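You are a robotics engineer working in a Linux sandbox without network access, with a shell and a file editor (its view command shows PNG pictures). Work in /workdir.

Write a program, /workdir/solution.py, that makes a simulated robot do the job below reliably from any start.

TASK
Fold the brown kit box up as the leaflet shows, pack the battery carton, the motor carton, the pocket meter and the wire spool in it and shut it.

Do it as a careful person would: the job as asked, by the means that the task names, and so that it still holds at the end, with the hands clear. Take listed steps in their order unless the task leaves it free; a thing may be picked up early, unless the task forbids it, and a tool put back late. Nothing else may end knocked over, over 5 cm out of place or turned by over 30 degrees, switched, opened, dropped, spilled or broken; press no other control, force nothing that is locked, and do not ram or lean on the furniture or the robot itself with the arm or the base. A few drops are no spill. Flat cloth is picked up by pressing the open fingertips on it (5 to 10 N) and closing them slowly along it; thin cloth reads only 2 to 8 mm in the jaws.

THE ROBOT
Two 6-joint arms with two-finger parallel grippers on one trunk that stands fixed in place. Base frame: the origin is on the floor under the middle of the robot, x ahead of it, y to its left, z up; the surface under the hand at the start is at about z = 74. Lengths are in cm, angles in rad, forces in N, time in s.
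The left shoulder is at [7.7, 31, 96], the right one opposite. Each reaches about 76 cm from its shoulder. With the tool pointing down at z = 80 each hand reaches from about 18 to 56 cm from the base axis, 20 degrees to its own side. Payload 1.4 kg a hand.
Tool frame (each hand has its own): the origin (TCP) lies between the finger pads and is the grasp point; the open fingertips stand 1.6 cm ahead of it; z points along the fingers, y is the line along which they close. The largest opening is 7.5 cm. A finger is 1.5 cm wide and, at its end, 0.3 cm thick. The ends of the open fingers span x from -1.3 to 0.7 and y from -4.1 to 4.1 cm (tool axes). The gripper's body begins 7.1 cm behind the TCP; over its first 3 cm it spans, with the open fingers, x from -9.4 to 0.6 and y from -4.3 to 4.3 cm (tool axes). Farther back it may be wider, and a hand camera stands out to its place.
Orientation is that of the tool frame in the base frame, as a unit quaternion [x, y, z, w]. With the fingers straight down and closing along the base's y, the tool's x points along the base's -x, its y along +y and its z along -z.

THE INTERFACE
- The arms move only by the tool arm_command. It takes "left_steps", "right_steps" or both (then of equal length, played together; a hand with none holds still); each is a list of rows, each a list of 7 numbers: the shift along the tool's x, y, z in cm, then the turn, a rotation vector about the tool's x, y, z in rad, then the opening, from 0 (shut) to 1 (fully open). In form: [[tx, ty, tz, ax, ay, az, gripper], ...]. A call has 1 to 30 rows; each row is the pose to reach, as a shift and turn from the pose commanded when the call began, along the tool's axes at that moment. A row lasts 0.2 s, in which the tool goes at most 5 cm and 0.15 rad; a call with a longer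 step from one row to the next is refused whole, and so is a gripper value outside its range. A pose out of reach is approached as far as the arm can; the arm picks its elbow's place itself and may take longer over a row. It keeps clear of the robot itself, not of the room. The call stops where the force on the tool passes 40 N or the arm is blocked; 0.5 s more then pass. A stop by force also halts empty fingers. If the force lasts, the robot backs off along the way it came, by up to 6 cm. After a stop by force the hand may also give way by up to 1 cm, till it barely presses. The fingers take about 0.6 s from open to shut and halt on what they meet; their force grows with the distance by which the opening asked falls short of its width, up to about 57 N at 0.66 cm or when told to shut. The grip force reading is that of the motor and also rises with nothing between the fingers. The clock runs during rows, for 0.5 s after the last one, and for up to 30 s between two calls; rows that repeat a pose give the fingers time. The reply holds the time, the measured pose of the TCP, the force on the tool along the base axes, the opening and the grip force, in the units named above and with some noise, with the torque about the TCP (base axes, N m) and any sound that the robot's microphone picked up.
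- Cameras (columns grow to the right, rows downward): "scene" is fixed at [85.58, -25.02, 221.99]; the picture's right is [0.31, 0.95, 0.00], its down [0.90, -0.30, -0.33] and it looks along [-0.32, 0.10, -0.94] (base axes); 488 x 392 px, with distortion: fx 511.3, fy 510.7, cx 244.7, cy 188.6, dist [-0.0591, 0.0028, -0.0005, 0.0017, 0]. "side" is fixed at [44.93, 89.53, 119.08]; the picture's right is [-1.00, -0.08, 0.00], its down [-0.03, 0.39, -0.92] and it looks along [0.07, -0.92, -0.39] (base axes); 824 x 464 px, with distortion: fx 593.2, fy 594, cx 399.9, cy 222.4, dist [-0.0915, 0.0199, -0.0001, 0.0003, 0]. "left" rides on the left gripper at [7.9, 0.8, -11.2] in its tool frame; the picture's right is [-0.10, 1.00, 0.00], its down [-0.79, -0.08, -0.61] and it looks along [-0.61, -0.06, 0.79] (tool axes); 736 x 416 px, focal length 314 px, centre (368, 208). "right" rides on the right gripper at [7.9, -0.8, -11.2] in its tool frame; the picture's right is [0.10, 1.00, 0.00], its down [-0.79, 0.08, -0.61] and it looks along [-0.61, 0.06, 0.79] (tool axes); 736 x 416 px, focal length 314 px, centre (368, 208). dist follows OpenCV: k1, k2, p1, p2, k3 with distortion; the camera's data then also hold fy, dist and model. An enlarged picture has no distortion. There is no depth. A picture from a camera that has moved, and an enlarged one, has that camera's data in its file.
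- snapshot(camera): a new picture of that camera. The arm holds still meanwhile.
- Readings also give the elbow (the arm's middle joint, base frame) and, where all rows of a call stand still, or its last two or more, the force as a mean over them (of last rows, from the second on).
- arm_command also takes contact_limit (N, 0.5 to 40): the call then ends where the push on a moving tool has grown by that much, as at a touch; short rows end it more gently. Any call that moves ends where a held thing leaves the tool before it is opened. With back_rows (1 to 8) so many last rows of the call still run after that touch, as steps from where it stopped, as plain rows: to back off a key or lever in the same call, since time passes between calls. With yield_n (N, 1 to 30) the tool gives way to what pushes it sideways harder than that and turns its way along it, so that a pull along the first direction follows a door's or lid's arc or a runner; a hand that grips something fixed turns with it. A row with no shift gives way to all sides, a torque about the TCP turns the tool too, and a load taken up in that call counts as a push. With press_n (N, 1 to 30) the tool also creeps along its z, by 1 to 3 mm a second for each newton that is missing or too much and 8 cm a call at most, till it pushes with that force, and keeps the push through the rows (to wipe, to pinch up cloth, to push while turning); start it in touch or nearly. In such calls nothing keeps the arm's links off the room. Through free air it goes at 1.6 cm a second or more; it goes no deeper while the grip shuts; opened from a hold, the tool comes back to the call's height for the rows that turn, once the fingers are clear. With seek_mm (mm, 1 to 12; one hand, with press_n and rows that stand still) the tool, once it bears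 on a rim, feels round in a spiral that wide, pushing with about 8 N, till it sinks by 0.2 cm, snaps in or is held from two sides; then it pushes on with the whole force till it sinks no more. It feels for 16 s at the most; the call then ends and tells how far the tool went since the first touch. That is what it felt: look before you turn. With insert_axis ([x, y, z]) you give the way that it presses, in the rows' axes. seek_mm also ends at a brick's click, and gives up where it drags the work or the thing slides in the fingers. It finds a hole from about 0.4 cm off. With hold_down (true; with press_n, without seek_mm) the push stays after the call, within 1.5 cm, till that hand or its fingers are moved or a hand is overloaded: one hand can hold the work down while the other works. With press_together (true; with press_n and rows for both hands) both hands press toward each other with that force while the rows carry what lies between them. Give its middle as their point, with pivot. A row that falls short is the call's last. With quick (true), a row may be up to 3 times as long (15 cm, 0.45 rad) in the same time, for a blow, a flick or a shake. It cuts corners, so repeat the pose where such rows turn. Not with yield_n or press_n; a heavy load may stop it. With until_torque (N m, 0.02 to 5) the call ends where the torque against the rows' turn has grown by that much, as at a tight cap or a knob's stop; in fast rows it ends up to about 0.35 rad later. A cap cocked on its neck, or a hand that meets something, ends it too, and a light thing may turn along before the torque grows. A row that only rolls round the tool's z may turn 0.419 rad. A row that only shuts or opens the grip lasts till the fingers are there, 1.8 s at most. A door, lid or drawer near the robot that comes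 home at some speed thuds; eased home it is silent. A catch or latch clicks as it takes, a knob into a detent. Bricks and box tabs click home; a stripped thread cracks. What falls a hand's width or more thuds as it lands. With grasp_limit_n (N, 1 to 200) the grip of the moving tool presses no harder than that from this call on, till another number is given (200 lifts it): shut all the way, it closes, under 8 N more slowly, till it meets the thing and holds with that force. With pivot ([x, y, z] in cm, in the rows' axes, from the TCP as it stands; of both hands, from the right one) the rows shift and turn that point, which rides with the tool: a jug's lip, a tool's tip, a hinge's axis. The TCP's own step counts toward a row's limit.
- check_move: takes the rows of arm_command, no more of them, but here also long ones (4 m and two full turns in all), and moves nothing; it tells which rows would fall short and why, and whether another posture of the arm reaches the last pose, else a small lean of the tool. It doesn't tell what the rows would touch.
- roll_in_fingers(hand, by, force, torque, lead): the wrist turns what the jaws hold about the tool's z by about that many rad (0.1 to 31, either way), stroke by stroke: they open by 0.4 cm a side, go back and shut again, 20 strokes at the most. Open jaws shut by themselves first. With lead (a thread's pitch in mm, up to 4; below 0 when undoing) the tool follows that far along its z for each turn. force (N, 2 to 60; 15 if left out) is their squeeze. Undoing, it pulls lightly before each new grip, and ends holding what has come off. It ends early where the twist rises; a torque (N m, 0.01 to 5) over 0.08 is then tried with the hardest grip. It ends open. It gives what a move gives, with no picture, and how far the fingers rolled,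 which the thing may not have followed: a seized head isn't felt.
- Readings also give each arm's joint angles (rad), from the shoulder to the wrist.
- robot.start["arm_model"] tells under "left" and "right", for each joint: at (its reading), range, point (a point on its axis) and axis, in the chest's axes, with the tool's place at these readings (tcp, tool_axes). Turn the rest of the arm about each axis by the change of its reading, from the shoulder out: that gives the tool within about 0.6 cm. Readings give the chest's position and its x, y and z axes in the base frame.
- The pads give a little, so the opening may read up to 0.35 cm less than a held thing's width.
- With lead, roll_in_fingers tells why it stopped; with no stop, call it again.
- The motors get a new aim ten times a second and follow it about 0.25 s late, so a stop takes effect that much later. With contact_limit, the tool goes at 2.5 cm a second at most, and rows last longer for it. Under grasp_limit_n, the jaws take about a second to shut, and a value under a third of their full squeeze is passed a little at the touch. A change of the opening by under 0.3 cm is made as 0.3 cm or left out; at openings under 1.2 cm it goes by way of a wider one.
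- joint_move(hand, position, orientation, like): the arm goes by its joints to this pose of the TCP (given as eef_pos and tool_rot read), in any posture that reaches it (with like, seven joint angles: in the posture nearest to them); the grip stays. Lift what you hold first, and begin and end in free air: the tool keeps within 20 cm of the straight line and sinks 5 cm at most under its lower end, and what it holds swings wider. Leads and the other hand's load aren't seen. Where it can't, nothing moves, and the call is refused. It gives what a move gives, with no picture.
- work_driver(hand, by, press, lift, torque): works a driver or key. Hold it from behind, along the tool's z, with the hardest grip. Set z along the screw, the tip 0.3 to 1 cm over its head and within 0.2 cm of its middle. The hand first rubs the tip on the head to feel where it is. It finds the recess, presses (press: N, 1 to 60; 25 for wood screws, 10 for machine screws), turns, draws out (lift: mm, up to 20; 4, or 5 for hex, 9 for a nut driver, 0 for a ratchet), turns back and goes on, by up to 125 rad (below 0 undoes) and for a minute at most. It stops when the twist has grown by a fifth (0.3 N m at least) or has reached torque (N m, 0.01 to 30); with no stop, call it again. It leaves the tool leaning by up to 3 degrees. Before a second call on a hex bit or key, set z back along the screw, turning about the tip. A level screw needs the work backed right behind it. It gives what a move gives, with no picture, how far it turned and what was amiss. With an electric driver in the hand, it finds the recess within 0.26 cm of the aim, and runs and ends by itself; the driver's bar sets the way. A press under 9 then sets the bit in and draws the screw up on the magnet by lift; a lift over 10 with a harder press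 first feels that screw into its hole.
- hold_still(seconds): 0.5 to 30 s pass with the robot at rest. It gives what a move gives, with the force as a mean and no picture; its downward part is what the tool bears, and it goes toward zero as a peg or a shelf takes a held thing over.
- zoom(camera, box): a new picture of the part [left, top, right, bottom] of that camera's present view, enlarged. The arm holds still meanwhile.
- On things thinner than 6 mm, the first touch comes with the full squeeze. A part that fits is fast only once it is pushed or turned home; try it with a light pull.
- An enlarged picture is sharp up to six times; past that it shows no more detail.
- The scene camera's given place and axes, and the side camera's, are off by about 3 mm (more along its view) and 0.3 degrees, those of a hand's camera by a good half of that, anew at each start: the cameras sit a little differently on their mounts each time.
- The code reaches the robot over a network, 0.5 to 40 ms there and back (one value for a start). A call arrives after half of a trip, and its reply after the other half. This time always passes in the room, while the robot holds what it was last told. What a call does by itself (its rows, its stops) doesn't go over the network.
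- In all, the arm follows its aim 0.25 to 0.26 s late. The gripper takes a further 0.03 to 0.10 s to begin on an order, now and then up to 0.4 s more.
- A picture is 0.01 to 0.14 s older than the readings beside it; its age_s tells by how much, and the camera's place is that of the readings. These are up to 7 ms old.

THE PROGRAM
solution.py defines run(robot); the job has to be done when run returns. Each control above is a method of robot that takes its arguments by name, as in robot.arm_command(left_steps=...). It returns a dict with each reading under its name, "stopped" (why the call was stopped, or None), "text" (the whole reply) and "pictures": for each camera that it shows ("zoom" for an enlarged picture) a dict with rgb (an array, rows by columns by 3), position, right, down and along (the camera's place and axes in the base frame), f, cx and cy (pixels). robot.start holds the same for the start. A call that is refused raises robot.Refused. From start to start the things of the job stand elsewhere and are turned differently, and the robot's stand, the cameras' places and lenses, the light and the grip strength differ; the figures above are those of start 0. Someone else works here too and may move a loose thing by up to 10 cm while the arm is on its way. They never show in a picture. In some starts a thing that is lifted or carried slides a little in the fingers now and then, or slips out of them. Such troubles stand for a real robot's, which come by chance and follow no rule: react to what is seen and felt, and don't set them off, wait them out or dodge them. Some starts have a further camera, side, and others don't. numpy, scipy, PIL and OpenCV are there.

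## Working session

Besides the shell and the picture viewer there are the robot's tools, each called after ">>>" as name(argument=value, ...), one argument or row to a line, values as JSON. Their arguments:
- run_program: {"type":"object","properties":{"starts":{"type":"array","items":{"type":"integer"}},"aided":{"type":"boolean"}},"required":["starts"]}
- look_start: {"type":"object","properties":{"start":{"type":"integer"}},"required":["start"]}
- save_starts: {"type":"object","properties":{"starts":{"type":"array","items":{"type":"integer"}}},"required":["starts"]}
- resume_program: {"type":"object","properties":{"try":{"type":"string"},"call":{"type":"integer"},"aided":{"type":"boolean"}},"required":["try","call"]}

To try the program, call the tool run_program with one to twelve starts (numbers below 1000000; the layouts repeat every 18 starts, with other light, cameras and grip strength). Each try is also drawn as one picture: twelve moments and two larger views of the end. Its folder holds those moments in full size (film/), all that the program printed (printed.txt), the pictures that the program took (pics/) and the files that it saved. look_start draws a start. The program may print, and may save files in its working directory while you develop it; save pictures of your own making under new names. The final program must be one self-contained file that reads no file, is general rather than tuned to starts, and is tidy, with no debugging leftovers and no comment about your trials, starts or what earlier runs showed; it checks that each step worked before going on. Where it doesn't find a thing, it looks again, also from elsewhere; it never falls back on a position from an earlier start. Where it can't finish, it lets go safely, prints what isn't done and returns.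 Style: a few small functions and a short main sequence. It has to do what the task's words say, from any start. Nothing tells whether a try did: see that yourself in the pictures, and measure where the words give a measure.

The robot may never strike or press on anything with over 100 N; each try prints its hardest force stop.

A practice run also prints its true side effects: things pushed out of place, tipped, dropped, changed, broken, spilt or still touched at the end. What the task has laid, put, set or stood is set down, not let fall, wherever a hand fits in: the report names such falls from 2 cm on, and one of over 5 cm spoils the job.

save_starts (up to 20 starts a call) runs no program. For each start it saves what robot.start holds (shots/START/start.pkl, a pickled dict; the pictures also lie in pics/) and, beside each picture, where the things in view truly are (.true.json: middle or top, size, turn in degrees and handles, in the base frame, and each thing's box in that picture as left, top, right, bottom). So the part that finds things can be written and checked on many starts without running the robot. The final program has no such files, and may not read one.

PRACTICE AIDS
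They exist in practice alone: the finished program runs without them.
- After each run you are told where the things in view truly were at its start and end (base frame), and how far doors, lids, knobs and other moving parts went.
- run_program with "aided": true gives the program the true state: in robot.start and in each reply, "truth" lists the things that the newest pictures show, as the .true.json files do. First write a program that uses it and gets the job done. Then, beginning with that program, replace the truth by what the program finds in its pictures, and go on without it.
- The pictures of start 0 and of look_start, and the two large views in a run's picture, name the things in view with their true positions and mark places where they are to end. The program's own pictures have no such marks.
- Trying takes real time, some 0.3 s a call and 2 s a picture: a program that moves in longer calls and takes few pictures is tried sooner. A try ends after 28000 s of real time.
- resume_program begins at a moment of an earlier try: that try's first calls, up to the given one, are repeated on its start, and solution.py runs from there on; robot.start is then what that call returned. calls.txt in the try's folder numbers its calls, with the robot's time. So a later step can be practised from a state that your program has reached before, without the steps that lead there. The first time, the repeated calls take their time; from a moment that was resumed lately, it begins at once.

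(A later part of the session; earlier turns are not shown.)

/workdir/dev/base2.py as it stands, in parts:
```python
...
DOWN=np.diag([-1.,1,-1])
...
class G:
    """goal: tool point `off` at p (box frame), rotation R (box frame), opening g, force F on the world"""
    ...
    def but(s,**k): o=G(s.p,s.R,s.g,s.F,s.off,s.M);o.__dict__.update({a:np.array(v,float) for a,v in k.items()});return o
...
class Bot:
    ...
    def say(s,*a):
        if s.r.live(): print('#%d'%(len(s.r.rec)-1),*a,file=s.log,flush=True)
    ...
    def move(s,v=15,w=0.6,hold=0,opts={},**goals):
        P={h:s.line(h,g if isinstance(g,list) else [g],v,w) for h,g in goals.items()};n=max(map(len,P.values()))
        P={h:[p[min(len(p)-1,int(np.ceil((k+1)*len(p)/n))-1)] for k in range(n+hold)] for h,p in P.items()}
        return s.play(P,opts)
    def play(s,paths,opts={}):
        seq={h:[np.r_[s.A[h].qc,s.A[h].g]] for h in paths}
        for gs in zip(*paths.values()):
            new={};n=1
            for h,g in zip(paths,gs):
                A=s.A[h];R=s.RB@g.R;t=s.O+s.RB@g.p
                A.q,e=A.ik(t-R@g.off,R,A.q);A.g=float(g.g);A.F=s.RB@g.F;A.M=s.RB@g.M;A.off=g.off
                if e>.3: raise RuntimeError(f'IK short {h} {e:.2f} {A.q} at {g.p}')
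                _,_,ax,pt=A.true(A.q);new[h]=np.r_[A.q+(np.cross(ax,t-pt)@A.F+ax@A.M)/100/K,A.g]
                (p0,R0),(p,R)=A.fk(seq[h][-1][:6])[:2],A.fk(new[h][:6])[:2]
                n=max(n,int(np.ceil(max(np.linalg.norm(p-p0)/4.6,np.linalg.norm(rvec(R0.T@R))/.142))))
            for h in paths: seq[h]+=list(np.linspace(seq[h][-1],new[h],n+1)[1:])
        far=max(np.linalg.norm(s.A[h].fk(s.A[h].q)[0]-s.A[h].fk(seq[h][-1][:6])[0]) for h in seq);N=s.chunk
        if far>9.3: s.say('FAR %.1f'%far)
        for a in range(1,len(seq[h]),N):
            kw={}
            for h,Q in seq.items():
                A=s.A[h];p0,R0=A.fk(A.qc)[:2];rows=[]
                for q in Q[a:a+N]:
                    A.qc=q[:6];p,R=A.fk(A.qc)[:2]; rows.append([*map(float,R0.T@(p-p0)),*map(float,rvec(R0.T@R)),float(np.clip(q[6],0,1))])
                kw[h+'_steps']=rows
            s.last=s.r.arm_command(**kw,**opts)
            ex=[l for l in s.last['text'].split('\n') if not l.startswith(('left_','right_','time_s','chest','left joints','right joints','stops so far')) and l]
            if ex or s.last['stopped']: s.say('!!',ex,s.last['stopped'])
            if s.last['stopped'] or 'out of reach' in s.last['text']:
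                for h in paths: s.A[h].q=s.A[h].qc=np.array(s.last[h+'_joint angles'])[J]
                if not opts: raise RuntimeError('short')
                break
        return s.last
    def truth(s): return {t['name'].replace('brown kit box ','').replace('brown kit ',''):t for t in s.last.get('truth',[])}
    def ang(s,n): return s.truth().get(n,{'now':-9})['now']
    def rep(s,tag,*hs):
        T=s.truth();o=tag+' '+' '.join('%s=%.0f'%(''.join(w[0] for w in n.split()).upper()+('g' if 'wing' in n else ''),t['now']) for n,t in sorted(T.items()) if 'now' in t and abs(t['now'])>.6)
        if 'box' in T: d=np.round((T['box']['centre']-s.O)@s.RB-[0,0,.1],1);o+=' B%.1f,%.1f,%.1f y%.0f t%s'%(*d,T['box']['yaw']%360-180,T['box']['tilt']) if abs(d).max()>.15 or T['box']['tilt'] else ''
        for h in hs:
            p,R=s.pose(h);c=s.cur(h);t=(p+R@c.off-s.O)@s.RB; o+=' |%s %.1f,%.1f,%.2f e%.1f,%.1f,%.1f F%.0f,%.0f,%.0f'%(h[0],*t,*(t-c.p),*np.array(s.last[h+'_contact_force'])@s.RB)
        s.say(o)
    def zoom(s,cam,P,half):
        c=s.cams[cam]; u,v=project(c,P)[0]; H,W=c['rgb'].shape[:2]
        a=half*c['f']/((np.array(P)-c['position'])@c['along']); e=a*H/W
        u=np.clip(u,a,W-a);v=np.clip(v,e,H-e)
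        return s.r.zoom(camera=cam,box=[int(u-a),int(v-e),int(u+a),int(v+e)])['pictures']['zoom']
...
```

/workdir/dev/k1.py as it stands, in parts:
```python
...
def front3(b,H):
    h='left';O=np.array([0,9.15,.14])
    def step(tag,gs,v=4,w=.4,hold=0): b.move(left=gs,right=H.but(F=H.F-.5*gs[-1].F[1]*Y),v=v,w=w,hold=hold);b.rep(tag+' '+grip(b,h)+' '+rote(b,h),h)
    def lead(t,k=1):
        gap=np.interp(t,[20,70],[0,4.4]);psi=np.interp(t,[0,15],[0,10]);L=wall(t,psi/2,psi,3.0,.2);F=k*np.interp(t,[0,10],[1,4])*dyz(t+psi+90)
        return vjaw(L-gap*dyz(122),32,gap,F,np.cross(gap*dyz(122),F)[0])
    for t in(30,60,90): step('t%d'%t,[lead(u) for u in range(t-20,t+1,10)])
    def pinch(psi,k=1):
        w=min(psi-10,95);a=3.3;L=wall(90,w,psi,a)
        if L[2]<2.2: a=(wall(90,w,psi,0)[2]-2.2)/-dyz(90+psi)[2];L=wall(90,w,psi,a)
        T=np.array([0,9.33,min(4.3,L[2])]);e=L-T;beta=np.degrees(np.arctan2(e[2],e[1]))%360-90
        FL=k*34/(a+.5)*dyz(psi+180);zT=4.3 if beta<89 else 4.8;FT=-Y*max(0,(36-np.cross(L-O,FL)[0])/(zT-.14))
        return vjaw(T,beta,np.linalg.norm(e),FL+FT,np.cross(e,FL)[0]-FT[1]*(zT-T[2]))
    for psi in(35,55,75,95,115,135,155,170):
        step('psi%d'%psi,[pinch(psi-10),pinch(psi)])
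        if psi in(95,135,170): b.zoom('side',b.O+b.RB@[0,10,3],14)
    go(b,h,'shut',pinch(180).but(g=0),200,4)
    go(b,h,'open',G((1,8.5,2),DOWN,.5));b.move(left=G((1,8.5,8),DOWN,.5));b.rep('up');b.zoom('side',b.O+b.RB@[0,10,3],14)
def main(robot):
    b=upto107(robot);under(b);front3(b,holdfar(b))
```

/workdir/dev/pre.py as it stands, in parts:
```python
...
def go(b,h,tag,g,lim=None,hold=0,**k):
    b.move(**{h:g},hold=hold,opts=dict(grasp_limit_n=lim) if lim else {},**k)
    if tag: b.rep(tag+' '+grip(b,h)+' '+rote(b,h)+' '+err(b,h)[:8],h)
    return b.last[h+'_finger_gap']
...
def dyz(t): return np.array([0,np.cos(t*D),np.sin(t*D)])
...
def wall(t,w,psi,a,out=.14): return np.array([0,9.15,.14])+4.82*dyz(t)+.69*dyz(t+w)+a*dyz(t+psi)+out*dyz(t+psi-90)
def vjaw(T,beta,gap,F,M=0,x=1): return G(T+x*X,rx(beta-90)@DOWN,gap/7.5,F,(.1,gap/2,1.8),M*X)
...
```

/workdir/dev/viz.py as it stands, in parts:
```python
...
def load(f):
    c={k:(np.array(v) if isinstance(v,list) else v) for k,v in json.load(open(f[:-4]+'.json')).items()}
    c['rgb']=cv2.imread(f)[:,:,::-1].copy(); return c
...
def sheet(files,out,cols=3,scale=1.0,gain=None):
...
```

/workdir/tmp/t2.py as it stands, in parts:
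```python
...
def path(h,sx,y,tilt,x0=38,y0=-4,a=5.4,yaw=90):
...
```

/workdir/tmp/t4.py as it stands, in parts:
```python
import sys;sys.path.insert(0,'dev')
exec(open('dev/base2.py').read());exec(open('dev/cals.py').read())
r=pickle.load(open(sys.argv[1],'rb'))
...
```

>>> resume_program(
  try="061_start17",
  call=107,
  aided=true,
)

```text
start 17: the program ran to its end; ended at 295 s after 23 calls; force stops 0; side effects: kit box front is still touched; kit box inner is still touched; picture: runs/068_start17/film.png
truly, at the start (base frame, cm): brown kit box middle [40.8, 5.0, 74.1], turned -178.0 degrees; battery carton middle [63.6, 24.4, 74.8], turned -121.0 degrees; brown kit box inside top [40.9, 4.9, 74.3], turned -178.0 degrees; motor carton middle [29.4, 28.1, 75.1], turned -89.0 degrees; pocket meter middle [60.7, 7.6, 75.0], turned 176.0 degrees; wire spool middle [37.8, 31.6, 75.0], turned 59.0 degrees; brown kit box right back ear middle [30.1, -6.8, 74.1], turned to 0.0 degrees (shut 90.0, open 0.0); brown kit box right side middle [29.8, 4.7, 74.1], turned to 0.0 degrees (shut 90.0, open 0.0); brown kit box right front ear middle [29.5, 16.5, 74.1], turned to -0.0 degrees (shut 90.0, open 0.0); brown kit box inner wall middle [40.4, 22.0, 74.1], turned to 0.0 degrees (shut 90.0, open 0.0); brown kit box wall top middle [40.5, 19.3, 74.1], turned to -0.0 degrees (shut 90.0, open 0.0); brown kit box front wall middle [40.5, 16.6, 74.1], turned to -0.0 degrees (shut 90.0, open 0.0); brown kit box back wall middle [41.2, -6.5, 74.1], turned to -0.0 degrees (shut 90.0, open 0.0); brown kit box right lid wing middle [31.4, -18.2, 74.1], turned to 0.0 degrees (shut 90.0, open 0.0); brown kit box lid middle [41.5, -17.6, 74.1], turned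 to 0.0 degrees (shut 90.0, open 0.0); brown kit box left front ear middle [51.6, 17.1, 74.1], turned to -0.0 degrees (shut 90.0, open 0.0)
truly, at the end (base frame, cm): brown kit box middle [38.0, -3.2, 74.2], turned 176.0 degrees; battery carton middle [63.6, 24.4, 74.8], turned -121.0 degrees; brown kit box inside top [38.0, -3.4, 74.3], turned 176.0 degrees; motor carton middle [29.4, 28.1, 75.1], turned -89.0 degrees; pocket meter middle [60.7, 7.6, 75.0], turned 176.0 degrees; wire spool middle [37.8, 31.6, 75.0], turned 59.0 degrees; brown kit box wall top middle [38.6, 5.6, 79.0], turned to 97.2 degrees (shut 90.0, open 0.0); brown kit box inner wall middle [38.5, 4.0, 77.0], turned to 49.4 degrees (shut 90.0, open 0.0); brown kit box left side middle [46.6, -3.8, 76.6], turned to 91.3 degrees (shut 90.0, open 0.0); brown kit box front wall middle [38.6, 5.9, 76.7], turned to 88.7 degrees (shut 90.0, open 0.0); brown kit box left front ear middle [44.3, 5.2, 76.6], turned to 89.6 degrees (shut 90.0, open 0.0); brown kit box right front ear middle [32.9, 6.0, 76.6], turned to 89.5 degrees (shut 90.0, open 0.0); brown kit box left back ear middle [43.3, -12.9, 76.5], turned to 80.6 degrees (shut 90.0, open 0.0); brown kit box right side middle [29.4, -2.7, 76.6], turned to 90.0 degrees (shut 90.0, open 0.0); brown kit box back wall middle [37.2, -14.8, 74.1], turned to 0.3 degrees (shut 90.0, open 0.0); brown kit box right back ear middle [31.4, -12.0, 76.5], turned to 82.4 degrees (shut 90.0, open 0.0)
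truly, parts that move: brown kit box right back ear turns from 90 (shut) to 0 (open) degrees: 0 at the start, 0 to 82.5 on the way, 82.4 at the end; brown kit box right side turns from 90 (shut) to 0 (open) degrees: 0 at the start, 0 to 90 on the way, 90 at the end; brown kit box right front ear turns from 90 (shut) to 0 (open) degrees: -0 at the start, -0 to 96.3 on the way, 89.5 at the end; brown kit box inner wall turns from 90 (shut) to 0 (open) degrees: 0 at the start, 0 to 49.4 on the way, 49.4 at the end; brown kit box wall top turns from 90 (shut) to 0 (open) degrees: -0 at the start, -0 to 97.7 on the way, 97.2 at the end; brown kit box front wall turns from 90 (shut) to 0 (open) degrees: -0 at the start, -0 to 90.6 on the way, 88.7 at the end; brown kit box back wall turns from 90 (shut) to 0 (open) degrees: -0 at the start, -1 to 0.3 on the way, 0.3 at the end; brown kit box right lid wing turns from 90 (shut) to 0 (open) degrees: 0 at the start, 0 to 0.3 on the way, 0.3 at the end
ERR short
```

```bash
cd /workdir; ./L | cut -c1-260
```

```text
/workdir/runs/068_start17
#107 ears LFE=83 RFE=83 RS=87 B0.6,0.1,-0.0 y-3 t0
#110 gripwall gap0.23 f28.5 r0.2,-0.0,0.1 err 0.2  LBE=81 LFE=83 LS=68 RBE=82 RFE=83 RS=87 |r -8.6,2.0,2.41 e0.2,-0.0,0.1 F-1,-1,-0
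#111 raised gap0.23 f28.3 r-0.4,0.3,0.1 err 0.4  BW=-1 LBE=81 LFE=83 LS=68 RBE=82 RFE=83 RS=80 B-0.2,-0.3,1.4 y-4 t7 |r -8.9,1.8,4.78 e-0.1,-0.2,-0.3 F1,-0,-1
#112 under BW=-1 LBE=81 LFE=83 LS=68 RBE=82 RFE=83 RS=80 B-0.2,-0.3,1.4 y-4 t7 |l 1.2,18.2,0.07 e0.2,0.6,-0.2 F6,12,1
#114 down gap0.23 f28.6 r-0.5,0.4,-0.0 err 0.1  BW=-1 FW=3 IW=1 LBE=81 LFE=83 LS=68 RBE=82 RFE=83 RS=86 WT=1 B-0.2,-0.3,0.4 y-4 t2 |r -8.8,1.9,2.97 e-0.1,-0.1,-0.0 F0,-0,1
#115 open gap3.04 f0.0 r-0.2,0.1,-0.1 err 0.1  FW=3 IW=1 LBE=81 LFE=83 LS=68 RBE=82 RFE=83 RS=86 WT=1 B-0.2,-0.3,0.1 y-4 t0 |r -8.7,1.9,2.95 e0.0,-0.1,-0.0 F0,1,0
#118 holdfar gap5.21 f5.4 r-0.2,0.6,-0.1 err 8.8  FW=3 IW=1 LBE=81 LFE=83 LS=92 RBE=82 RFE=83 RS=86 WT=2 B-0.2,-0.4,-0.0 y-4 t0 |r 3.6,-0.3,0.16 e-0.1,-0.3,-0.1 F2,-0,18
#119 t30 gap0.92 f0.1 r-1.8,-0.3,-0.0 FW=29 IW=9 LBE=81 LFE=84 LS=90 RBE=82 RFE=83 RS=86 WT=10 B-0.2,-0.4,-0.0 y-4 t0 |l 1.2,16.5,4.52 e0.2,-0.3,0.6 F1,2,-2
#120 t60 gap3.53 f0.1 r-1.5,-0.3,-0.5 FW=57 IW=8 LBE=81 LFE=88 LS=91 RBE=82 RFE=84 RS=85 WT=9 B-0.2,-0.4,-0.0 y-4 t0 |l 1.0,14.4,5.08 e0.0,-0.5,0.4 F3,2,-2
#121 t90 gap4.42 f0.1 r-1.2,-0.1,-0.7 FW=86 IW=7 LBE=81 LFE=90 LS=91 RBE=82 RFE=89 RS=84 WT=8 B-0.2,-0.4,-0.0 y-4 t0 |l 0.9,10.5,5.24 e-0.1,-0.6,0.3 F1,3,1
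#122 psi35 gap4.75 f1.1 r-0.4,-0.5,-0.7 FW=91 IW=13 LBE=81 LFE=90 LS=91 RBE=82 RFE=91 RS=84 WT=18 B-0.2,-0.4,-0.0 y-4 t0 |l 0.9,8.7,4.27 e-0.1,-0.6,-0.0 F-2,3,4
#123 psi55 gap4.75 f1.0 r-0.6,0.1,-0.7 FW=90 IW=13 LBE=81 LFE=90 LS=91 RBE=82 RFE=93 RS=84 WT=42 B-0.2,-0.4,-0.0 y-4 t0 |l 0.8,8.7,3.83 e-0.2,-0.7,-0.5 F2,1,5
#124 psi75 gap4.49 f1.1 r-0.3,0.3,-0.4 FW=90 IW=13 LBE=81 LFE=90 LS=91 RBE=82 RFE=96 RS=86 WT=67 B-0.2,-0.4,-0.0 y-4 t0 |l 0.7,8.9,3.52 e-0.3,-0.5,-0.8 F-6,3,5
#125 psi95 gap4.19 f0.6 r0.5,0.5,-0.1 FW=86 IW=13 LBE=81 LFE=90 LS=91 RBE=82 RFE=89 RS=90 WT=94 B-0.2,-0.4,-0.0 y-4 t0 |l 0.7,9.5,3.54 e-0.3,0.2,-0.8 F-7,4,6
#127 psi115 gap3.89 f0.2 r-0.3,0.4,-0.1 FW=86 IW=26 LBE=81 LFE=90 LS=91 RBE=82 RFE=89 RS=90 WT=92 B-0.2,-0.4,-0.0 y-4 t0 |l 0.9,9.3,3.48 e-0.1,-0.0,-0.2 F-2,2,6
#128 psi135 gap3.27 f0.7 r-0.5,0.3,0.0 FW=88 IW=31 LBE=81 LFE=90 LS=91 RBE=82 RFE=90 RS=90 WT=98 B-0.2,-0.4,-0.0 y-4 t0 |l 0.9,9.0,2.81 e-0.1,-0.3,0.1 F0,0,7
#130 !! ['stopped in row 2 (left hand): the held thing left the tool; the commanded pose is now the measured one'] stopped in row 2 (left hand): the held thing left the tool; the commanded pose is now the measured one
ERR short
```

View /workdir/tmp/a.png

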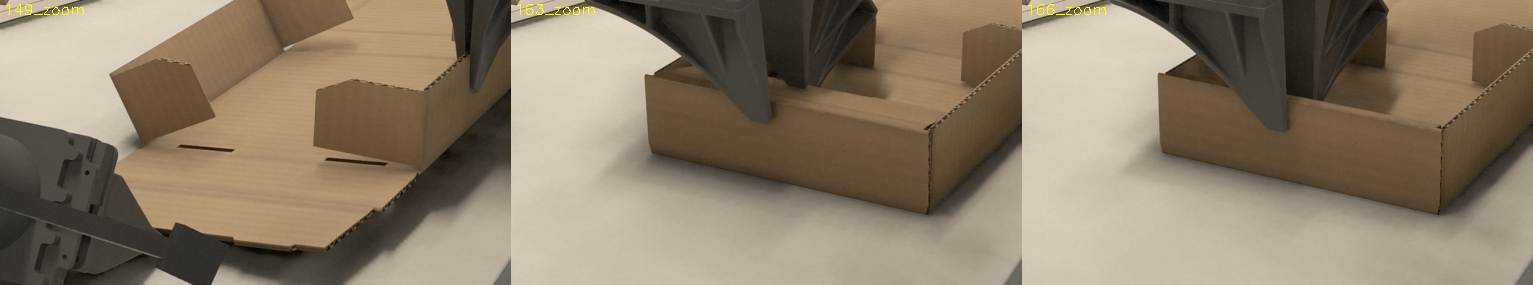

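```bash
cd /workdir; python3 - <<'E'
s=open('dev/base2.py').read()
s=s.replace("""                if not opts: raise RuntimeError('short')
                break""","""                if 'left the tool' in str(s.last['stopped']):
                    k=max(0,a+int(s.last['stopped'].split()[3])-3);rest={}
                    for h,Q in seq.items(): rest[h]=Q[k:]
                    return s.replay(rest,paths,opts)
                if not opts: raise RuntimeError('short')
                break""")
s=s.replace("""    def truth(s)""","""    def replay(s,rest,paths,opts):
        for h in paths:
            A=s.A[h];g=paths[h][-1];A.q=np.array(s.last[h+'_joint angles'])[J]
        return s.play({h:[p[-1]]*2 for h,p in paths.items()},opts)
    def truth(s)""")
open('dev/base2.py','w').write(s)
E
./mk k1 17 068 129 | head -2
```

```text
L finger [38. -2. 82.  1.] R finger [37. -8. 80.  1.]
arm-arm min 3.1 at call 115; calls under: []
```

>>> resume_program(
  try="068_start17",
  call=129,
  aided=true,
)

```text
start 17: the program ran to its end; ended at 304 s after 8 calls; force stops 0; side effects: kit box is still touched; kit box left side is still touched; picture: runs/069_start17/film.png
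truly, at the start (base frame, cm): brown kit box middle [40.8, 5.0, 74.1], turned -178.0 degrees; battery carton middle [63.6, 24.4, 74.8], turned -121.0 degrees; brown kit box inside top [40.9, 4.9, 74.3], turned -178.0 degrees; motor carton middle [29.4, 28.1, 75.1], turned -89.0 degrees; pocket meter middle [60.7, 7.6, 75.0], turned 176.0 degrees; wire spool middle [37.8, 31.6, 75.0], turned 59.0 degrees; brown kit box right back ear middle [30.1, -6.8, 74.1], turned to 0.0 degrees (shut 90.0, open 0.0); brown kit box right side middle [29.8, 4.7, 74.1], turned to 0.0 degrees (shut 90.0, open 0.0); brown kit box right front ear middle [29.5, 16.5, 74.1], turned to -0.0 degrees (shut 90.0, open 0.0); brown kit box inner wall middle [40.4, 22.0, 74.1], turned to 0.0 degrees (shut 90.0, open 0.0); brown kit box wall top middle [40.5, 19.3, 74.1], turned to -0.0 degrees (shut 90.0, open 0.0); brown kit box front wall middle [40.5, 16.6, 74.1], turned to -0.0 degrees (shut 90.0, open 0.0); brown kit box back wall middle [41.2, -6.5, 74.1], turned to -0.0 degrees (shut 90.0, open 0.0); brown kit box right lid wing middle [31.4, -18.2, 74.1], turned to 0.0 degrees (shut 90.0, open 0.0); brown kit box lid middle [41.5, -17.6, 74.1], turned to 0.0 degrees (shut 90.0, open 0.0); brown kit box left front ear middle [51.6, 17.1, 74.1], turned to -0.0 degrees (shut 90.0, open 0.0)
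truly, at the end (base frame, cm): brown kit box middle [38.0, -3.2, 74.1], turned 176.0 degrees; battery carton middle [63.6, 24.4, 74.8], turned -121.0 degrees; brown kit box inside top [38.0, -3.4, 74.3], turned 176.0 degrees; motor carton middle [29.4, 28.1, 75.1], turned -89.0 degrees; pocket meter middle [60.7, 7.6, 75.0], turned 176.0 degrees; wire spool middle [37.8, 31.6, 75.0], turned 59.0 degrees; brown kit box left side middle [46.7, -3.8, 76.6], turned to 87.6 degrees (shut 90.0, open 0.0); brown kit box inner wall middle [38.7, 6.7, 79.8], turned to 41.7 degrees (shut 90.0, open 0.0); brown kit box wall top middle [38.8, 8.8, 78.2], turned to 55.7 degrees (shut 90.0, open 0.0); brown kit box front wall middle [38.7, 7.4, 76.0], turned to 50.6 degrees (shut 90.0, open 0.0); brown kit box left front ear middle [44.4, 5.4, 76.7], turned to 85.3 degrees (shut 90.0, open 0.0); brown kit box left back ear middle [43.5, -12.9, 76.6], turned to 80.6 degrees (shut 90.0, open 0.0); brown kit box right front ear middle [32.7, 6.2, 76.7], turned to 84.5 degrees (shut 90.0, open 0.0); brown kit box back wall middle [37.2, -14.8, 74.1], turned to 0.1 degrees (shut 90.0, open 0.0); brown kit box right side middle [29.2, -2.7, 76.6], turned to 86.6 degrees (shut 90.0, open 0.0); brown kit box right back ear middle [31.3, -12.0, 76.7], turned to 82.4 degrees (shut 90.0, open 0.0)
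truly, parts that move: brown kit box right back ear turns from 90 (shut) to 0 (open) degrees: 0 at the start, 0 to 82.5 on the way, 82.4 at the end; brown kit box right side turns from 90 (shut) to 0 (open) degrees: 0 at the start, 0 to 90 on the way, 86.6 at the end; brown kit box right front ear turns from 90 (shut) to 0 (open) degrees: -0 at the start, -0 to 96.3 on the way, 84.5 at the end; brown kit box inner wall turns from 90 (shut) to 0 (open) degrees: 0 at the start, 0 to 83.7 on the way, 41.7 at the end; brown kit box wall top turns from 90 (shut) to 0 (open) degrees: -0 at the start, -0 to 97.7 on the way, 55.7 at the end; brown kit box front wall turns from 90 (shut) to 0 (open) degrees: -0 at the start, -0 to 90.6 on the way, 50.6 at the end; brown kit box back wall turns from 90 (shut) to 0 (open) degrees: -0 at the start, -1 to 0.2 on the way, 0.1 at the end; brown kit box right lid wing turns from 90 (shut) to 0 (open) degrees: 0 at the start, 0 to 0.3 on the way, 0.3 at the end
```

```bash
cd /workdir; ./L | cut -c1-260
```

```text
/workdir/runs/069_start17
#130 !! ['stopped in row 2 (left hand): the held thing left the tool; the commanded pose is now the measured one'] stopped in row 2 (left hand): the held thing left the tool; the commanded pose is now the measured one
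#131 psi155 gap2.31 f2.1 r-0.4,0.2,-0.1 FW=88 IW=54 LBE=81 LFE=90 LS=90 RBE=82 RFE=90 RS=90 WT=96 B-0.2,-0.4,-0.0 y-4 t0 |l 0.8,9.0,2.30 e-0.2,-0.4,0.1 F0,-0,5
#132 psi170 gap1.72 f17.4 r-0.6,0.1,-0.1 FW=89 IW=68 LBE=81 LFE=90 LS=89 RBE=82 RFE=90 RS=89 WT=92 B-0.2,-0.4,-0.0 y-4 t0 |l 0.8,8.8,2.39 e-0.2,-0.6,0.2 F-0,0,4
#134 shut gap1.49 f54.4 r-1.3,0.2,0.1 err 0.4  FW=90 IW=84 LBE=81 LFE=91 LS=89 RBE=82 RFE=90 RS=89 WT=81 B-0.2,-0.4,-0.0 y-4 t0 |l 0.9,8.6,2.44 e-0.1,-0.7,0.2 F0,0,0
#135 open gap3.80 f0.2 r-1.1,-0.1,-0.2 err 0.7  FW=87 IW=63 LBE=81 LFE=89 LS=88 RBE=82 RFE=89 RS=88 WT=79 B-0.2,-0.4,-0.0 y-4 t0 |l 0.9,8.0,2.44 e-0.1,-0.5,0.4 F-2,0,2
#136 up FW=51 IW=42 LBE=81 LFE=85 LS=88 RBE=82 RFE=84 RS=87 WT=56 B-0.2,-0.4,-0.0 y-4 t0
```

```bash
cd /workdir; python3 - <<'E'
s=open('dev/k1.py').read()
a=s.index("    for psi in(35,55");e=s.index("def main")
s=s[:a]+"""    for psi in(35,55,75,95,115,135):
        step('psi%d'%psi,[pinch(psi-10),pinch(psi)])
        if psi in(95,135): b.zoom('side',b.O+b.RB@[0,10,3],14)
    def low(psi,a):
        L=wall(90,95,psi,a);T=np.array([0,9.33,L[2]]);FL=34/(a+.5)*dyz(psi+180)
        return vjaw(T,90,T[1]-L[1],FL*Z-3*Y,np.cross(L-T,FL)[0]+12)
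    step('l145',[low(140,3.6),low(145,3.9)]);step('l155',[low(150,4.2),low(158,4.3)])
    P=low(160,4.35);go(b,h,'shut',P.but(g=0,F=-2*Y,off=(.1,.5,1.8)),200,4);b.say(b.last['text'][-200:].replace('\\n',' '))
    go(b,h,'ease',P.but(g=0,F=-2*Y-2*Z,off=(.1,.5,1.8)),10,6)
    go(b,h,'open',G((1,8.5,1),DOWN,.5));b.move(left=G((1,8.5,8),DOWN,.5));b.rep('up');b.zoom('side',b.O+b.RB@[0,10,3],14)
"""+s[e:]
open('dev/k1.py','w').write(s)
E
./mk k1 17 068 129 | head -2
```

```text
L finger [38. -3. 82.  1.] R finger [37. -7. 80.  1.]
arm-arm min 1.7 at call 118; calls under: []
```

>>> resume_program(
  try="068_start17",
  call=129,
  aided=true,
)

```text
start 17: the program ran to its end; ended at 306 s after 8 calls; force stops 0; side effects: kit box is still touched; kit box left side is still touched; picture: runs/070_start17/film.png
truly, at the start (base frame, cm): brown kit box middle [40.8, 5.0, 74.1], turned -178.0 degrees; battery carton middle [63.6, 24.4, 74.8], turned -121.0 degrees; brown kit box inside top [40.9, 4.9, 74.3], turned -178.0 degrees; motor carton middle [29.4, 28.1, 75.1], turned -89.0 degrees; pocket meter middle [60.7, 7.6, 75.0], turned 176.0 degrees; wire spool middle [37.8, 31.6, 75.0], turned 59.0 degrees; brown kit box right back ear middle [30.1, -6.8, 74.1], turned to 0.0 degrees (shut 90.0, open 0.0); brown kit box right side middle [29.8, 4.7, 74.1], turned to 0.0 degrees (shut 90.0, open 0.0); brown kit box right front ear middle [29.5, 16.5, 74.1], turned to -0.0 degrees (shut 90.0, open 0.0); brown kit box inner wall middle [40.4, 22.0, 74.1], turned to 0.0 degrees (shut 90.0, open 0.0); brown kit box wall top middle [40.5, 19.3, 74.1], turned to -0.0 degrees (shut 90.0, open 0.0); brown kit box front wall middle [40.5,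 16.6, 74.1], turned to -0.0 degrees (shut 90.0, open 0.0); brown kit box back wall middle [41.2, -6.5, 74.1], turned to -0.0 degrees (shut 90.0, open 0.0); brown kit box right lid wing middle [31.4, -18.2, 74.1], turned to 0.0 degrees (shut 90.0, open 0.0); brown kit box lid middle [41.5, -17.6, 74.1], turned to 0.0 degrees (shut 90.0, open 0.0); brown kit box left front ear middle [51.6, 17.1, 74.1], turned to -0.0 degrees (shut 90.0, open 0.0)
truly, at the end (base frame, cm): brown kit box middle [37.9, -3.1, 74.1], turned 176.0 degrees; battery carton middle [63.6, 24.4, 74.8], turned -121.0 degrees; brown kit box inside top [37.9, -3.3, 74.3], turned 176.0 degrees; motor carton middle [29.4, 28.1, 75.1], turned -89.0 degrees; pocket meter middle [60.7, 7.6, 75.0], turned 176.0 degrees; wire spool middle [37.8, 31.6, 75.0], turned 59.0 degrees; brown kit box left side middle [46.7, -3.7, 76.6], turned to 86.8 degrees (shut 90.0, open 0.0); brown kit box inner wall middle [38.6, 6.8, 79.7], turned to 41.1 degrees (shut 90.0, open 0.0); brown kit box wall top middle [38.8, 8.9, 78.2], turned to 56.9 degrees (shut 90.0, open 0.0); brown kit box front wall middle [38.7, 7.5, 76.0], turned to 50.8 degrees (shut 90.0, open 0.0); brown kit box left front ear middle [44.4, 5.5, 76.7], turned to 84.7 degrees (shut 90.0, open 0.0); brown kit box left back ear middle [43.4, -12.8, 76.7], turned to 80.6 degrees (shut 90.0, open 0.0); brown kit box right front ear middle [32.7, 6.3, 76.7], turned to 84.5 degrees (shut 90.0, open 0.0); brown kit box back wall middle [37.1, -14.7, 74.1], turned to 0.1 degrees (shut 90.0, open 0.0); brown kit box right side middle [29.2, -2.5, 76.6], turned to 86.6 degrees (shut 90.0, open 0.0); brown kit box right back ear middle [31.2, -11.9, 76.7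], turned to 82.4 degrees (shut 90.0, open 0.0)
truly, parts that move: brown kit box right back ear turns from 90 (shut) to 0 (open) degrees: 0 at the start, 0 to 82.4 on the way, 82.4 at the end; brown kit box right side turns from 90 (shut) to 0 (open) degrees: 0 at the start, 0 to 90 on the way, 86.6 at the end; brown kit box right front ear turns from 90 (shut) to 0 (open) degrees: -0 at the start, -0 to 89.6 on the way, 84.5 at the end; brown kit box inner wall turns from 90 (shut) to 0 (open) degrees: 0 at the start, 0 to 77.6 on the way, 41.1 at the end; brown kit box wall top turns from 90 (shut) to 0 (open) degrees: -0 at the start, -0 to 97.8 on the way, 56.9 at the end; brown kit box front wall turns from 90 (shut) to 0 (open) degrees: -0 at the start, -0 to 89.7 on the way, 50.8 at the end; brown kit box back wall turns from 90 (shut) to 0 (open) degrees: -0 at the start, -0 to 0.4 on the way, 0.1 at the end; brown kit box right lid wing turns from 90 (shut) to 0 (open) degrees: 0 at the start, 0 to 0 on the way, 0 at the end
```

```bash
cd /workdir; ./L | cut -c1-260
```

```text
/workdir/runs/070_start17
#130 l145 gap3.07 f4.1 r-1.2,-0.2,-0.3 FW=89 IW=39 LBE=81 LS=91 RBE=82 RFE=90 RS=90 WT=98 B-0.2,-0.4,-0.0 y-4 t0 |l 1.0,8.8,2.52 e0.0,-0.5,0.7 F5,-3,5
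#131 !! ['stopped in row 2 (left hand): the held thing left the tool; the commanded pose is now the measured one'] stopped in row 2 (left hand): the held thing left the tool; the commanded pose is now the measured one
#132 l155 gap2.51 f3.4 r-0.7,0.0,-0.3 FW=90 IW=50 LBE=81 LS=91 RBE=82 RFE=90 RS=90 WT=98 B-0.3,-0.3,-0.0 y-4 t0 |l 0.9,8.8,2.13 e-0.1,-0.5,1.2 F-1,2,8
#133 shut gap1.62 f50.4 r-1.7,0.3,-0.2 err 1.2  FW=89 IW=78 LBE=81 LS=89 RBE=82 RFE=90 RS=89 WT=86 B-0.3,-0.3,-0.0 y-4 t0 |l 0.8,8.5,2.12 e-0.2,-0.8,1.3 F-2,4,6
#133 [24.6, -21.38, 114.8] left joints allow a turn about the tool's z of: [2.618, -1.571] chest position: [-0.03, 0.01, 95.99] chest axes: [[1.0, 0.0, 0.0004], [0.0, 1.0, -0.0001], [-0.0004, 0.0001, 1.0]]
#134 ease gap1.65 f12.9 r-1.8,0.2,-0.2 err 1.7  FW=89 IW=77 LBE=81 LS=89 RBE=82 RFE=90 RS=89 WT=86 B-0.3,-0.3,-0.0 y-4 t0 |l 0.9,8.5,2.11 e-0.1,-0.8,1.3 F3,0,8
#135 open gap3.76 f0.3 r-2.2,-0.7,-0.4 err 1.2  FW=88 IW=61 LBE=81 LS=89 RBE=82 RFE=89 RS=89 WT=83 B-0.3,-0.3,-0.0 y-4 t0 |l 1.2,7.6,1.76 e0.2,-0.9,0.8 F-0,1,2
#136 up FW=51 IW=41 LBE=81 LS=87 RBE=82 RFE=84 RS=87 WT=57 B-0.3,-0.3,-0.0 y-4 t0
```

```bash
cd /workdir; python3 - <<'E'
s=open('dev/k1.py').read()
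a=s.index("    def low(");e=s.index("    go(b,h,'open',G((1,8.5,1)")
s=s[:a]+"""    low=lambda z,gap,F,M=0:vjaw(np.array([0,9.4,z]),90,gap,-F*Z-2*Y,M+F*gap/2)
    step('l1',[low(2,3.6,12,12)]);step('l2',[low(1,3.9,18,12),low(.3,3.9,18,12)],hold=2)
    step('l3',[low(.3,3,6,8),low(.4,2.3,2,4)])
    P=low(.45,1,0);go(b,h,'shut',P.but(g=0),200,4);b.say(b.last['text'][-400:-200].replace('\\n',' '))
    go(b,h,'ease',P.but(g=0,F=-2*Y-2*Z),10,6)
"""+s[e:]
open('dev/k1.py','w').write(s)
E
./mk k1 17 068 129 | head -2
```

```text
L body [44. -3. 80.  2.] R finger [44. -7. 80.  1.]
arm-arm min 1.3 at call 119; calls under: [119 120]
```

>>> resume_program(
  try="068_start17",
  call=129,
  aided=true,
)

```text
start 17: the program ran to its end; ended at 307 s after 9 calls; force stops 0; side effects: kit box is still touched; picture: runs/071_start17/film.png
truly, at the start (base frame, cm): brown kit box middle [40.8, 5.0, 74.1], turned -178.0 degrees; battery carton middle [63.6, 24.4, 74.8], turned -121.0 degrees; brown kit box inside top [40.9, 4.9, 74.3], turned -178.0 degrees; motor carton middle [29.4, 28.1, 75.1], turned -89.0 degrees; pocket meter middle [60.7, 7.6, 75.0], turned 176.0 degrees; wire spool middle [37.8, 31.6, 75.0], turned 59.0 degrees; brown kit box right back ear middle [30.1, -6.8, 74.1], turned to 0.0 degrees (shut 90.0, open 0.0); brown kit box right side middle [29.8, 4.7, 74.1], turned to 0.0 degrees (shut 90.0, open 0.0); brown kit box right front ear middle [29.5, 16.5, 74.1], turned to -0.0 degrees (shut 90.0, open 0.0); brown kit box inner wall middle [40.4, 22.0, 74.1], turned to 0.0 degrees (shut 90.0, open 0.0); brown kit box wall top middle [40.5, 19.3, 74.1], turned to -0.0 degrees (shut 90.0, open 0.0); brown kit box front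 wall middle [40.5, 16.6, 74.1], turned to -0.0 degrees (shut 90.0, open 0.0); brown kit box back wall middle [41.2, -6.5, 74.1], turned to -0.0 degrees (shut 90.0, open 0.0); brown kit box right lid wing middle [31.4, -18.2, 74.1], turned to 0.0 degrees (shut 90.0, open 0.0); brown kit box lid middle [41.5, -17.6, 74.1], turned to 0.0 degrees (shut 90.0, open 0.0); brown kit box left front ear middle [51.6, 17.1, 74.1], turned to -0.0 degrees (shut 90.0, open 0.0)
truly, at the end (base frame, cm): brown kit box middle [37.9, -3.1, 74.1], turned 176.0 degrees; battery carton middle [63.6, 24.4, 74.8], turned -121.0 degrees; brown kit box inside top [37.9, -3.3, 74.3], turned 176.0 degrees; motor carton middle [29.4, 28.1, 75.1], turned -89.0 degrees; pocket meter middle [60.7, 7.6, 75.0], turned 176.0 degrees; wire spool middle [37.8, 31.6, 75.0], turned 59.0 degrees; brown kit box left side middle [46.6, -3.7, 76.6], turned to 88.5 degrees (shut 90.0, open 0.0); brown kit box wall top middle [38.5, 5.7, 79.0], turned to 76.5 degrees (shut 90.0, open 0.0); brown kit box inner wall middle [38.5, 5.3, 76.7], turned to 102.4 degrees (shut 90.0, open 0.0); brown kit box front wall middle [38.5, 6.0, 76.6], turned to 89.6 degrees (shut 90.0, open 0.0); brown kit box left back ear middle [43.4, -12.8, 76.6], turned to 80.6 degrees (shut 90.0, open 0.0); brown kit box right front ear middle [32.7, 6.1, 76.6], turned to 89.6 degrees (shut 90.0, open 0.0); brown kit box back wall middle [37.2, -14.7, 74.1], turned to 0.1 degrees (shut 90.0, open 0.0); brown kit box right side middle [29.3, -2.6, 76.6], turned to 88.6 degrees (shut 90.0, open 0.0); brown kit box right back ear middle [31.3, -11.9, 76.6], turned to 82.4 degrees (shut 90.0, open 0.0); brown kit box left lid wing middle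 [46.5, -26.7, 74.2], turned to 0.2 degrees (shut 90.0, open 0.0)
truly, parts that move: brown kit box right back ear turns from 90 (shut) to 0 (open) degrees: 0 at the start, 0 to 82.4 on the way, 82.4 at the end; brown kit box right side turns from 90 (shut) to 0 (open) degrees: 0 at the start, 0 to 90 on the way, 88.6 at the end; brown kit box right front ear turns from 90 (shut) to 0 (open) degrees: -0 at the start, -0 to 89.6 on the way, 89.6 at the end; brown kit box inner wall turns from 90 (shut) to 0 (open) degrees: 0 at the start, 0 to 107.1 on the way, 102.4 at the end; brown kit box wall top turns from 90 (shut) to 0 (open) degrees: -0 at the start, -0 to 97.7 on the way, 76.5 at the end; brown kit box front wall turns from 90 (shut) to 0 (open) degrees: -0 at the start, -0 to 89.8 on the way, 89.6 at the end; brown kit box back wall turns from 90 (shut) to 0 (open) degrees: -0 at the start, -0 to 0.1 on the way, 0.1 at the end; brown kit box right lid wing turns from 90 (shut) to 0 (open) degrees: 0 at the start, 0 to 0 on the way, 0 at the end
```

```bash
cd /workdir; ./L | cut -c1-260
```

```text
/workdir/runs/071_start17
#130 l1 gap3.60 f2.5 r-1.1,0.5,-0.1 FW=89 IW=47 LBE=81 LS=91 RBE=82 RFE=90 RS=90 WT=98 B-0.2,-0.4,-0.0 y-4 t0 |l 0.7,8.8,0.37 e-0.3,-0.6,-1.6 F-1,0,4
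#131 l2 gap3.89 f0.1 r-1.1,0.7,-0.1 FW=88 IW=47 LBE=81 LS=92 RBE=82 RFE=90 RS=90 WT=97 B-0.2,-0.4,-0.0 y-4 t0 |l 0.7,9.1,-0.23 e-0.3,-0.3,-0.5 F-1,2,16
#132 !! ['stopped in row 4 (left hand): the held thing left the tool; the commanded pose is now the measured one'] stopped in row 4 (left hand): the held thing left the tool; the commanded pose is now the measured one
#133 l3 gap2.28 f2.2 r-0.9,0.5,-0.1 FW=88 IW=84 LBE=81 LS=88 RBE=82 RFE=90 RS=89 WT=79 B-0.3,-0.3,-0.0 y-4 t0 |l 0.7,8.9,0.16 e-0.3,-0.5,-0.2 F3,-1,1
#134 shut gap0.86 f53.7 r-1.0,0.3,-0.3 err 1.0  FW=90 IW=107 LBE=81 LS=88 RBE=82 RFE=90 RS=88 WT=73 B-0.3,-0.3,-0.0 y-4 t0 |l 0.7,8.9,0.21 e-0.3,-0.5,-0.2 F3,-1,-2
#134  17.6] right_mean force: [0.92, 0.19, 17.57] right_moment: [0.16, 0.41, -0.03] right_finger_gap: 5.12 right_finger_force: 0.0 right_joint angles: [0.431, 0.78, 0.0, 1.782, 0.183, 0.929, -0.969] right_
#135 ease gap0.89 f14.1 r-1.0,0.3,-0.2 err 0.7  FW=90 IW=107 LBE=81 LS=88 RBE=82 RFE=90 RS=88 WT=73 B-0.3,-0.3,-0.0 y-4 t0 |l 0.7,8.8,0.17 e-0.3,-0.6,-0.3 F0,2,1
#136 open gap3.70 f0.1 r-0.1,-0.1,-0.0 err 0.4  FW=90 IW=103 LBE=81 LS=88 RBE=82 RFE=90 RS=88 WT=76 B-0.3,-0.3,-0.0 y-4 t0 |l 0.9,8.5,0.62 e-0.1,0.0,-0.4 F-1,1,-0
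#137 up FW=90 IW=102 LBE=81 LS=88 RBE=82 RFE=90 RS=89 WT=76 B-0.3,-0.3,-0.0 y-4 t0
```

```bash
cd /workdir; python3 - <<'E'
import pickle
r=pickle.load(open('runs/071_start17/rec.pkl','rb'))
print([k for k in r[134] if not k.startswith(('left','right'))])
for i,x in enumerate(r):
    if any(w in x['text'].lower() for w in('sound','click','thud','heard')): print(i,[l for l in x['text'].split('\n') if any(w in l.lower() for w in('sound','click','thud','heard'))])
E
cat runs/071*/calls.txt | tail -12 | cut -c1-200
```

```text
['stopped', 'text', 'time_s', 'chest position', 'chest axes', 'truth', 'pictures']
127 292.5 s arm_command
128 293.4 s arm_command
129 293.5 s zoom
130 296.2 s arm_command
131 297.7 s arm_command
132 300.0 s arm_command
133 301.4 s arm_command
134 302.9 s arm_command
135 304.9 s arm_command
136 306.2 s arm_command
137 307.3 s arm_command
138 307.4 s zoom
```

View /workdir/runs/071_start17/film.png

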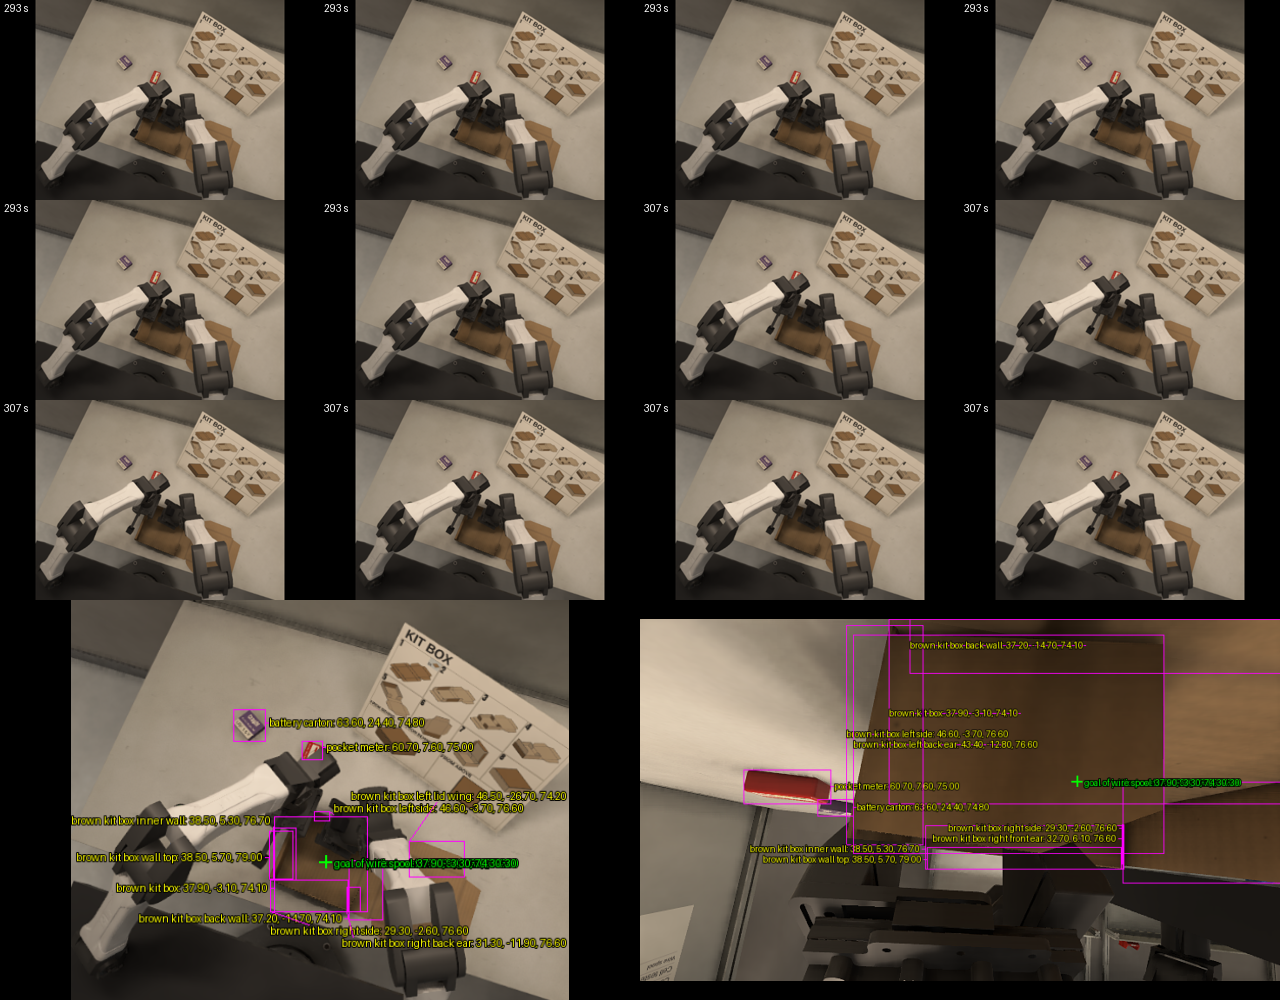

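```bash
cd /workdir; grep -l zoom runs/00[2-9]*/calls.txt | head; for d in runs/00[2-5]*; do echo $d $(ls $d/pics | head -12); done
```

```text
runs/002_start2/calls.txt
runs/003_start3/calls.txt
runs/005_start14/calls.txt
runs/007_start17/calls.txt
runs/009_start17/calls.txt
runs/002_start2 000_left.json 000_left.png 000_right.json 000_right.png 000_scene.json 000_scene.png 000_side.json 000_side.png 001_zoom.json 001_zoom.png 002_zoom.json 002_zoom.png
runs/003_start3 000_left.json 000_left.png 000_right.json 000_right.png 000_scene.json 000_scene.png 000_side.json 000_side.png 002_zoom.json 002_zoom.png 003_zoom.json 003_zoom.png
runs/004_start14 000_left.json 000_left.png 000_right.json 000_right.png 000_scene.json 000_scene.png 000_side.json 000_side.png 003_right.json 003_right.png 006_right.json 006_right.png
runs/004_start17 000_left.json 000_left.png 000_right.json 000_right.png 000_scene.json 000_scene.png 000_side.json 000_side.png 003_right.json 003_right.png 006_right.json 006_right.png
runs/004_start2 000_left.json 000_left.png 000_right.json 000_right.png 000_scene.json 000_scene.png 000_side.json 000_side.png 003_right.json 003_right.png 006_right.json 006_right.png
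runs/005_start14 000_left.json 000_left.png 000_right.json 000_right.png 000_scene.json 000_scene.png 000_side.json 000_side.png 008_zoom.json 008_zoom.png 009_right.json 009_right.png
```

```bash
cd /workdir; python3 - <<'E'
import sys;sys.path.insert(0,'dev')
from viz import *
f=sorted(glob.glob('runs/002_start2/pics/*zoom.png')+glob.glob('runs/003_start3/pics/*zoom.png'));print(f)
sheet(f[:9],'tmp/a.png',3,.6,.8)
E
```

```text
['runs/002_start2/pics/001_zoom.png', 'runs/002_start2/pics/002_zoom.png', 'runs/002_start2/pics/003_zoom.png', 'runs/002_start2/pics/004_zoom.png', 'runs/002_start2/pics/005_zoom.png', 'runs/003_start3/pics/002_zoom.png', 'runs/003_start3/pics/003_zoom.png', 'runs/003_start3/pics/004_zoom.png', 'runs/003_start3/pics/005_zoom.png', 'runs/003_start3/pics/006_zoom.png', 'runs/003_start3/pics/007_zoom.png', 'runs/003_start3/pics/008_zoom.png', 'runs/003_start3/pics/009_zoom.png', 'runs/003_start3/pics/010_zoom.png', 'runs/003_start3/pics/011_zoom.png', 'runs/003_start3/pics/012_zoom.png', 'runs/003_start3/pics/015_zoom.png', 'runs/003_start3/pics/018_zoom.png', 'runs/003_start3/pics/020_zoom.png', 'runs/003_start3/pics/022_zoom.png', 'runs/003_start3/pics/025_zoom.png', 'runs/003_start3/pics/027_zoom.png', 'runs/003_start3/pics/030_zoom.png', 'runs/003_start3/pics/032_zoom.png']
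```

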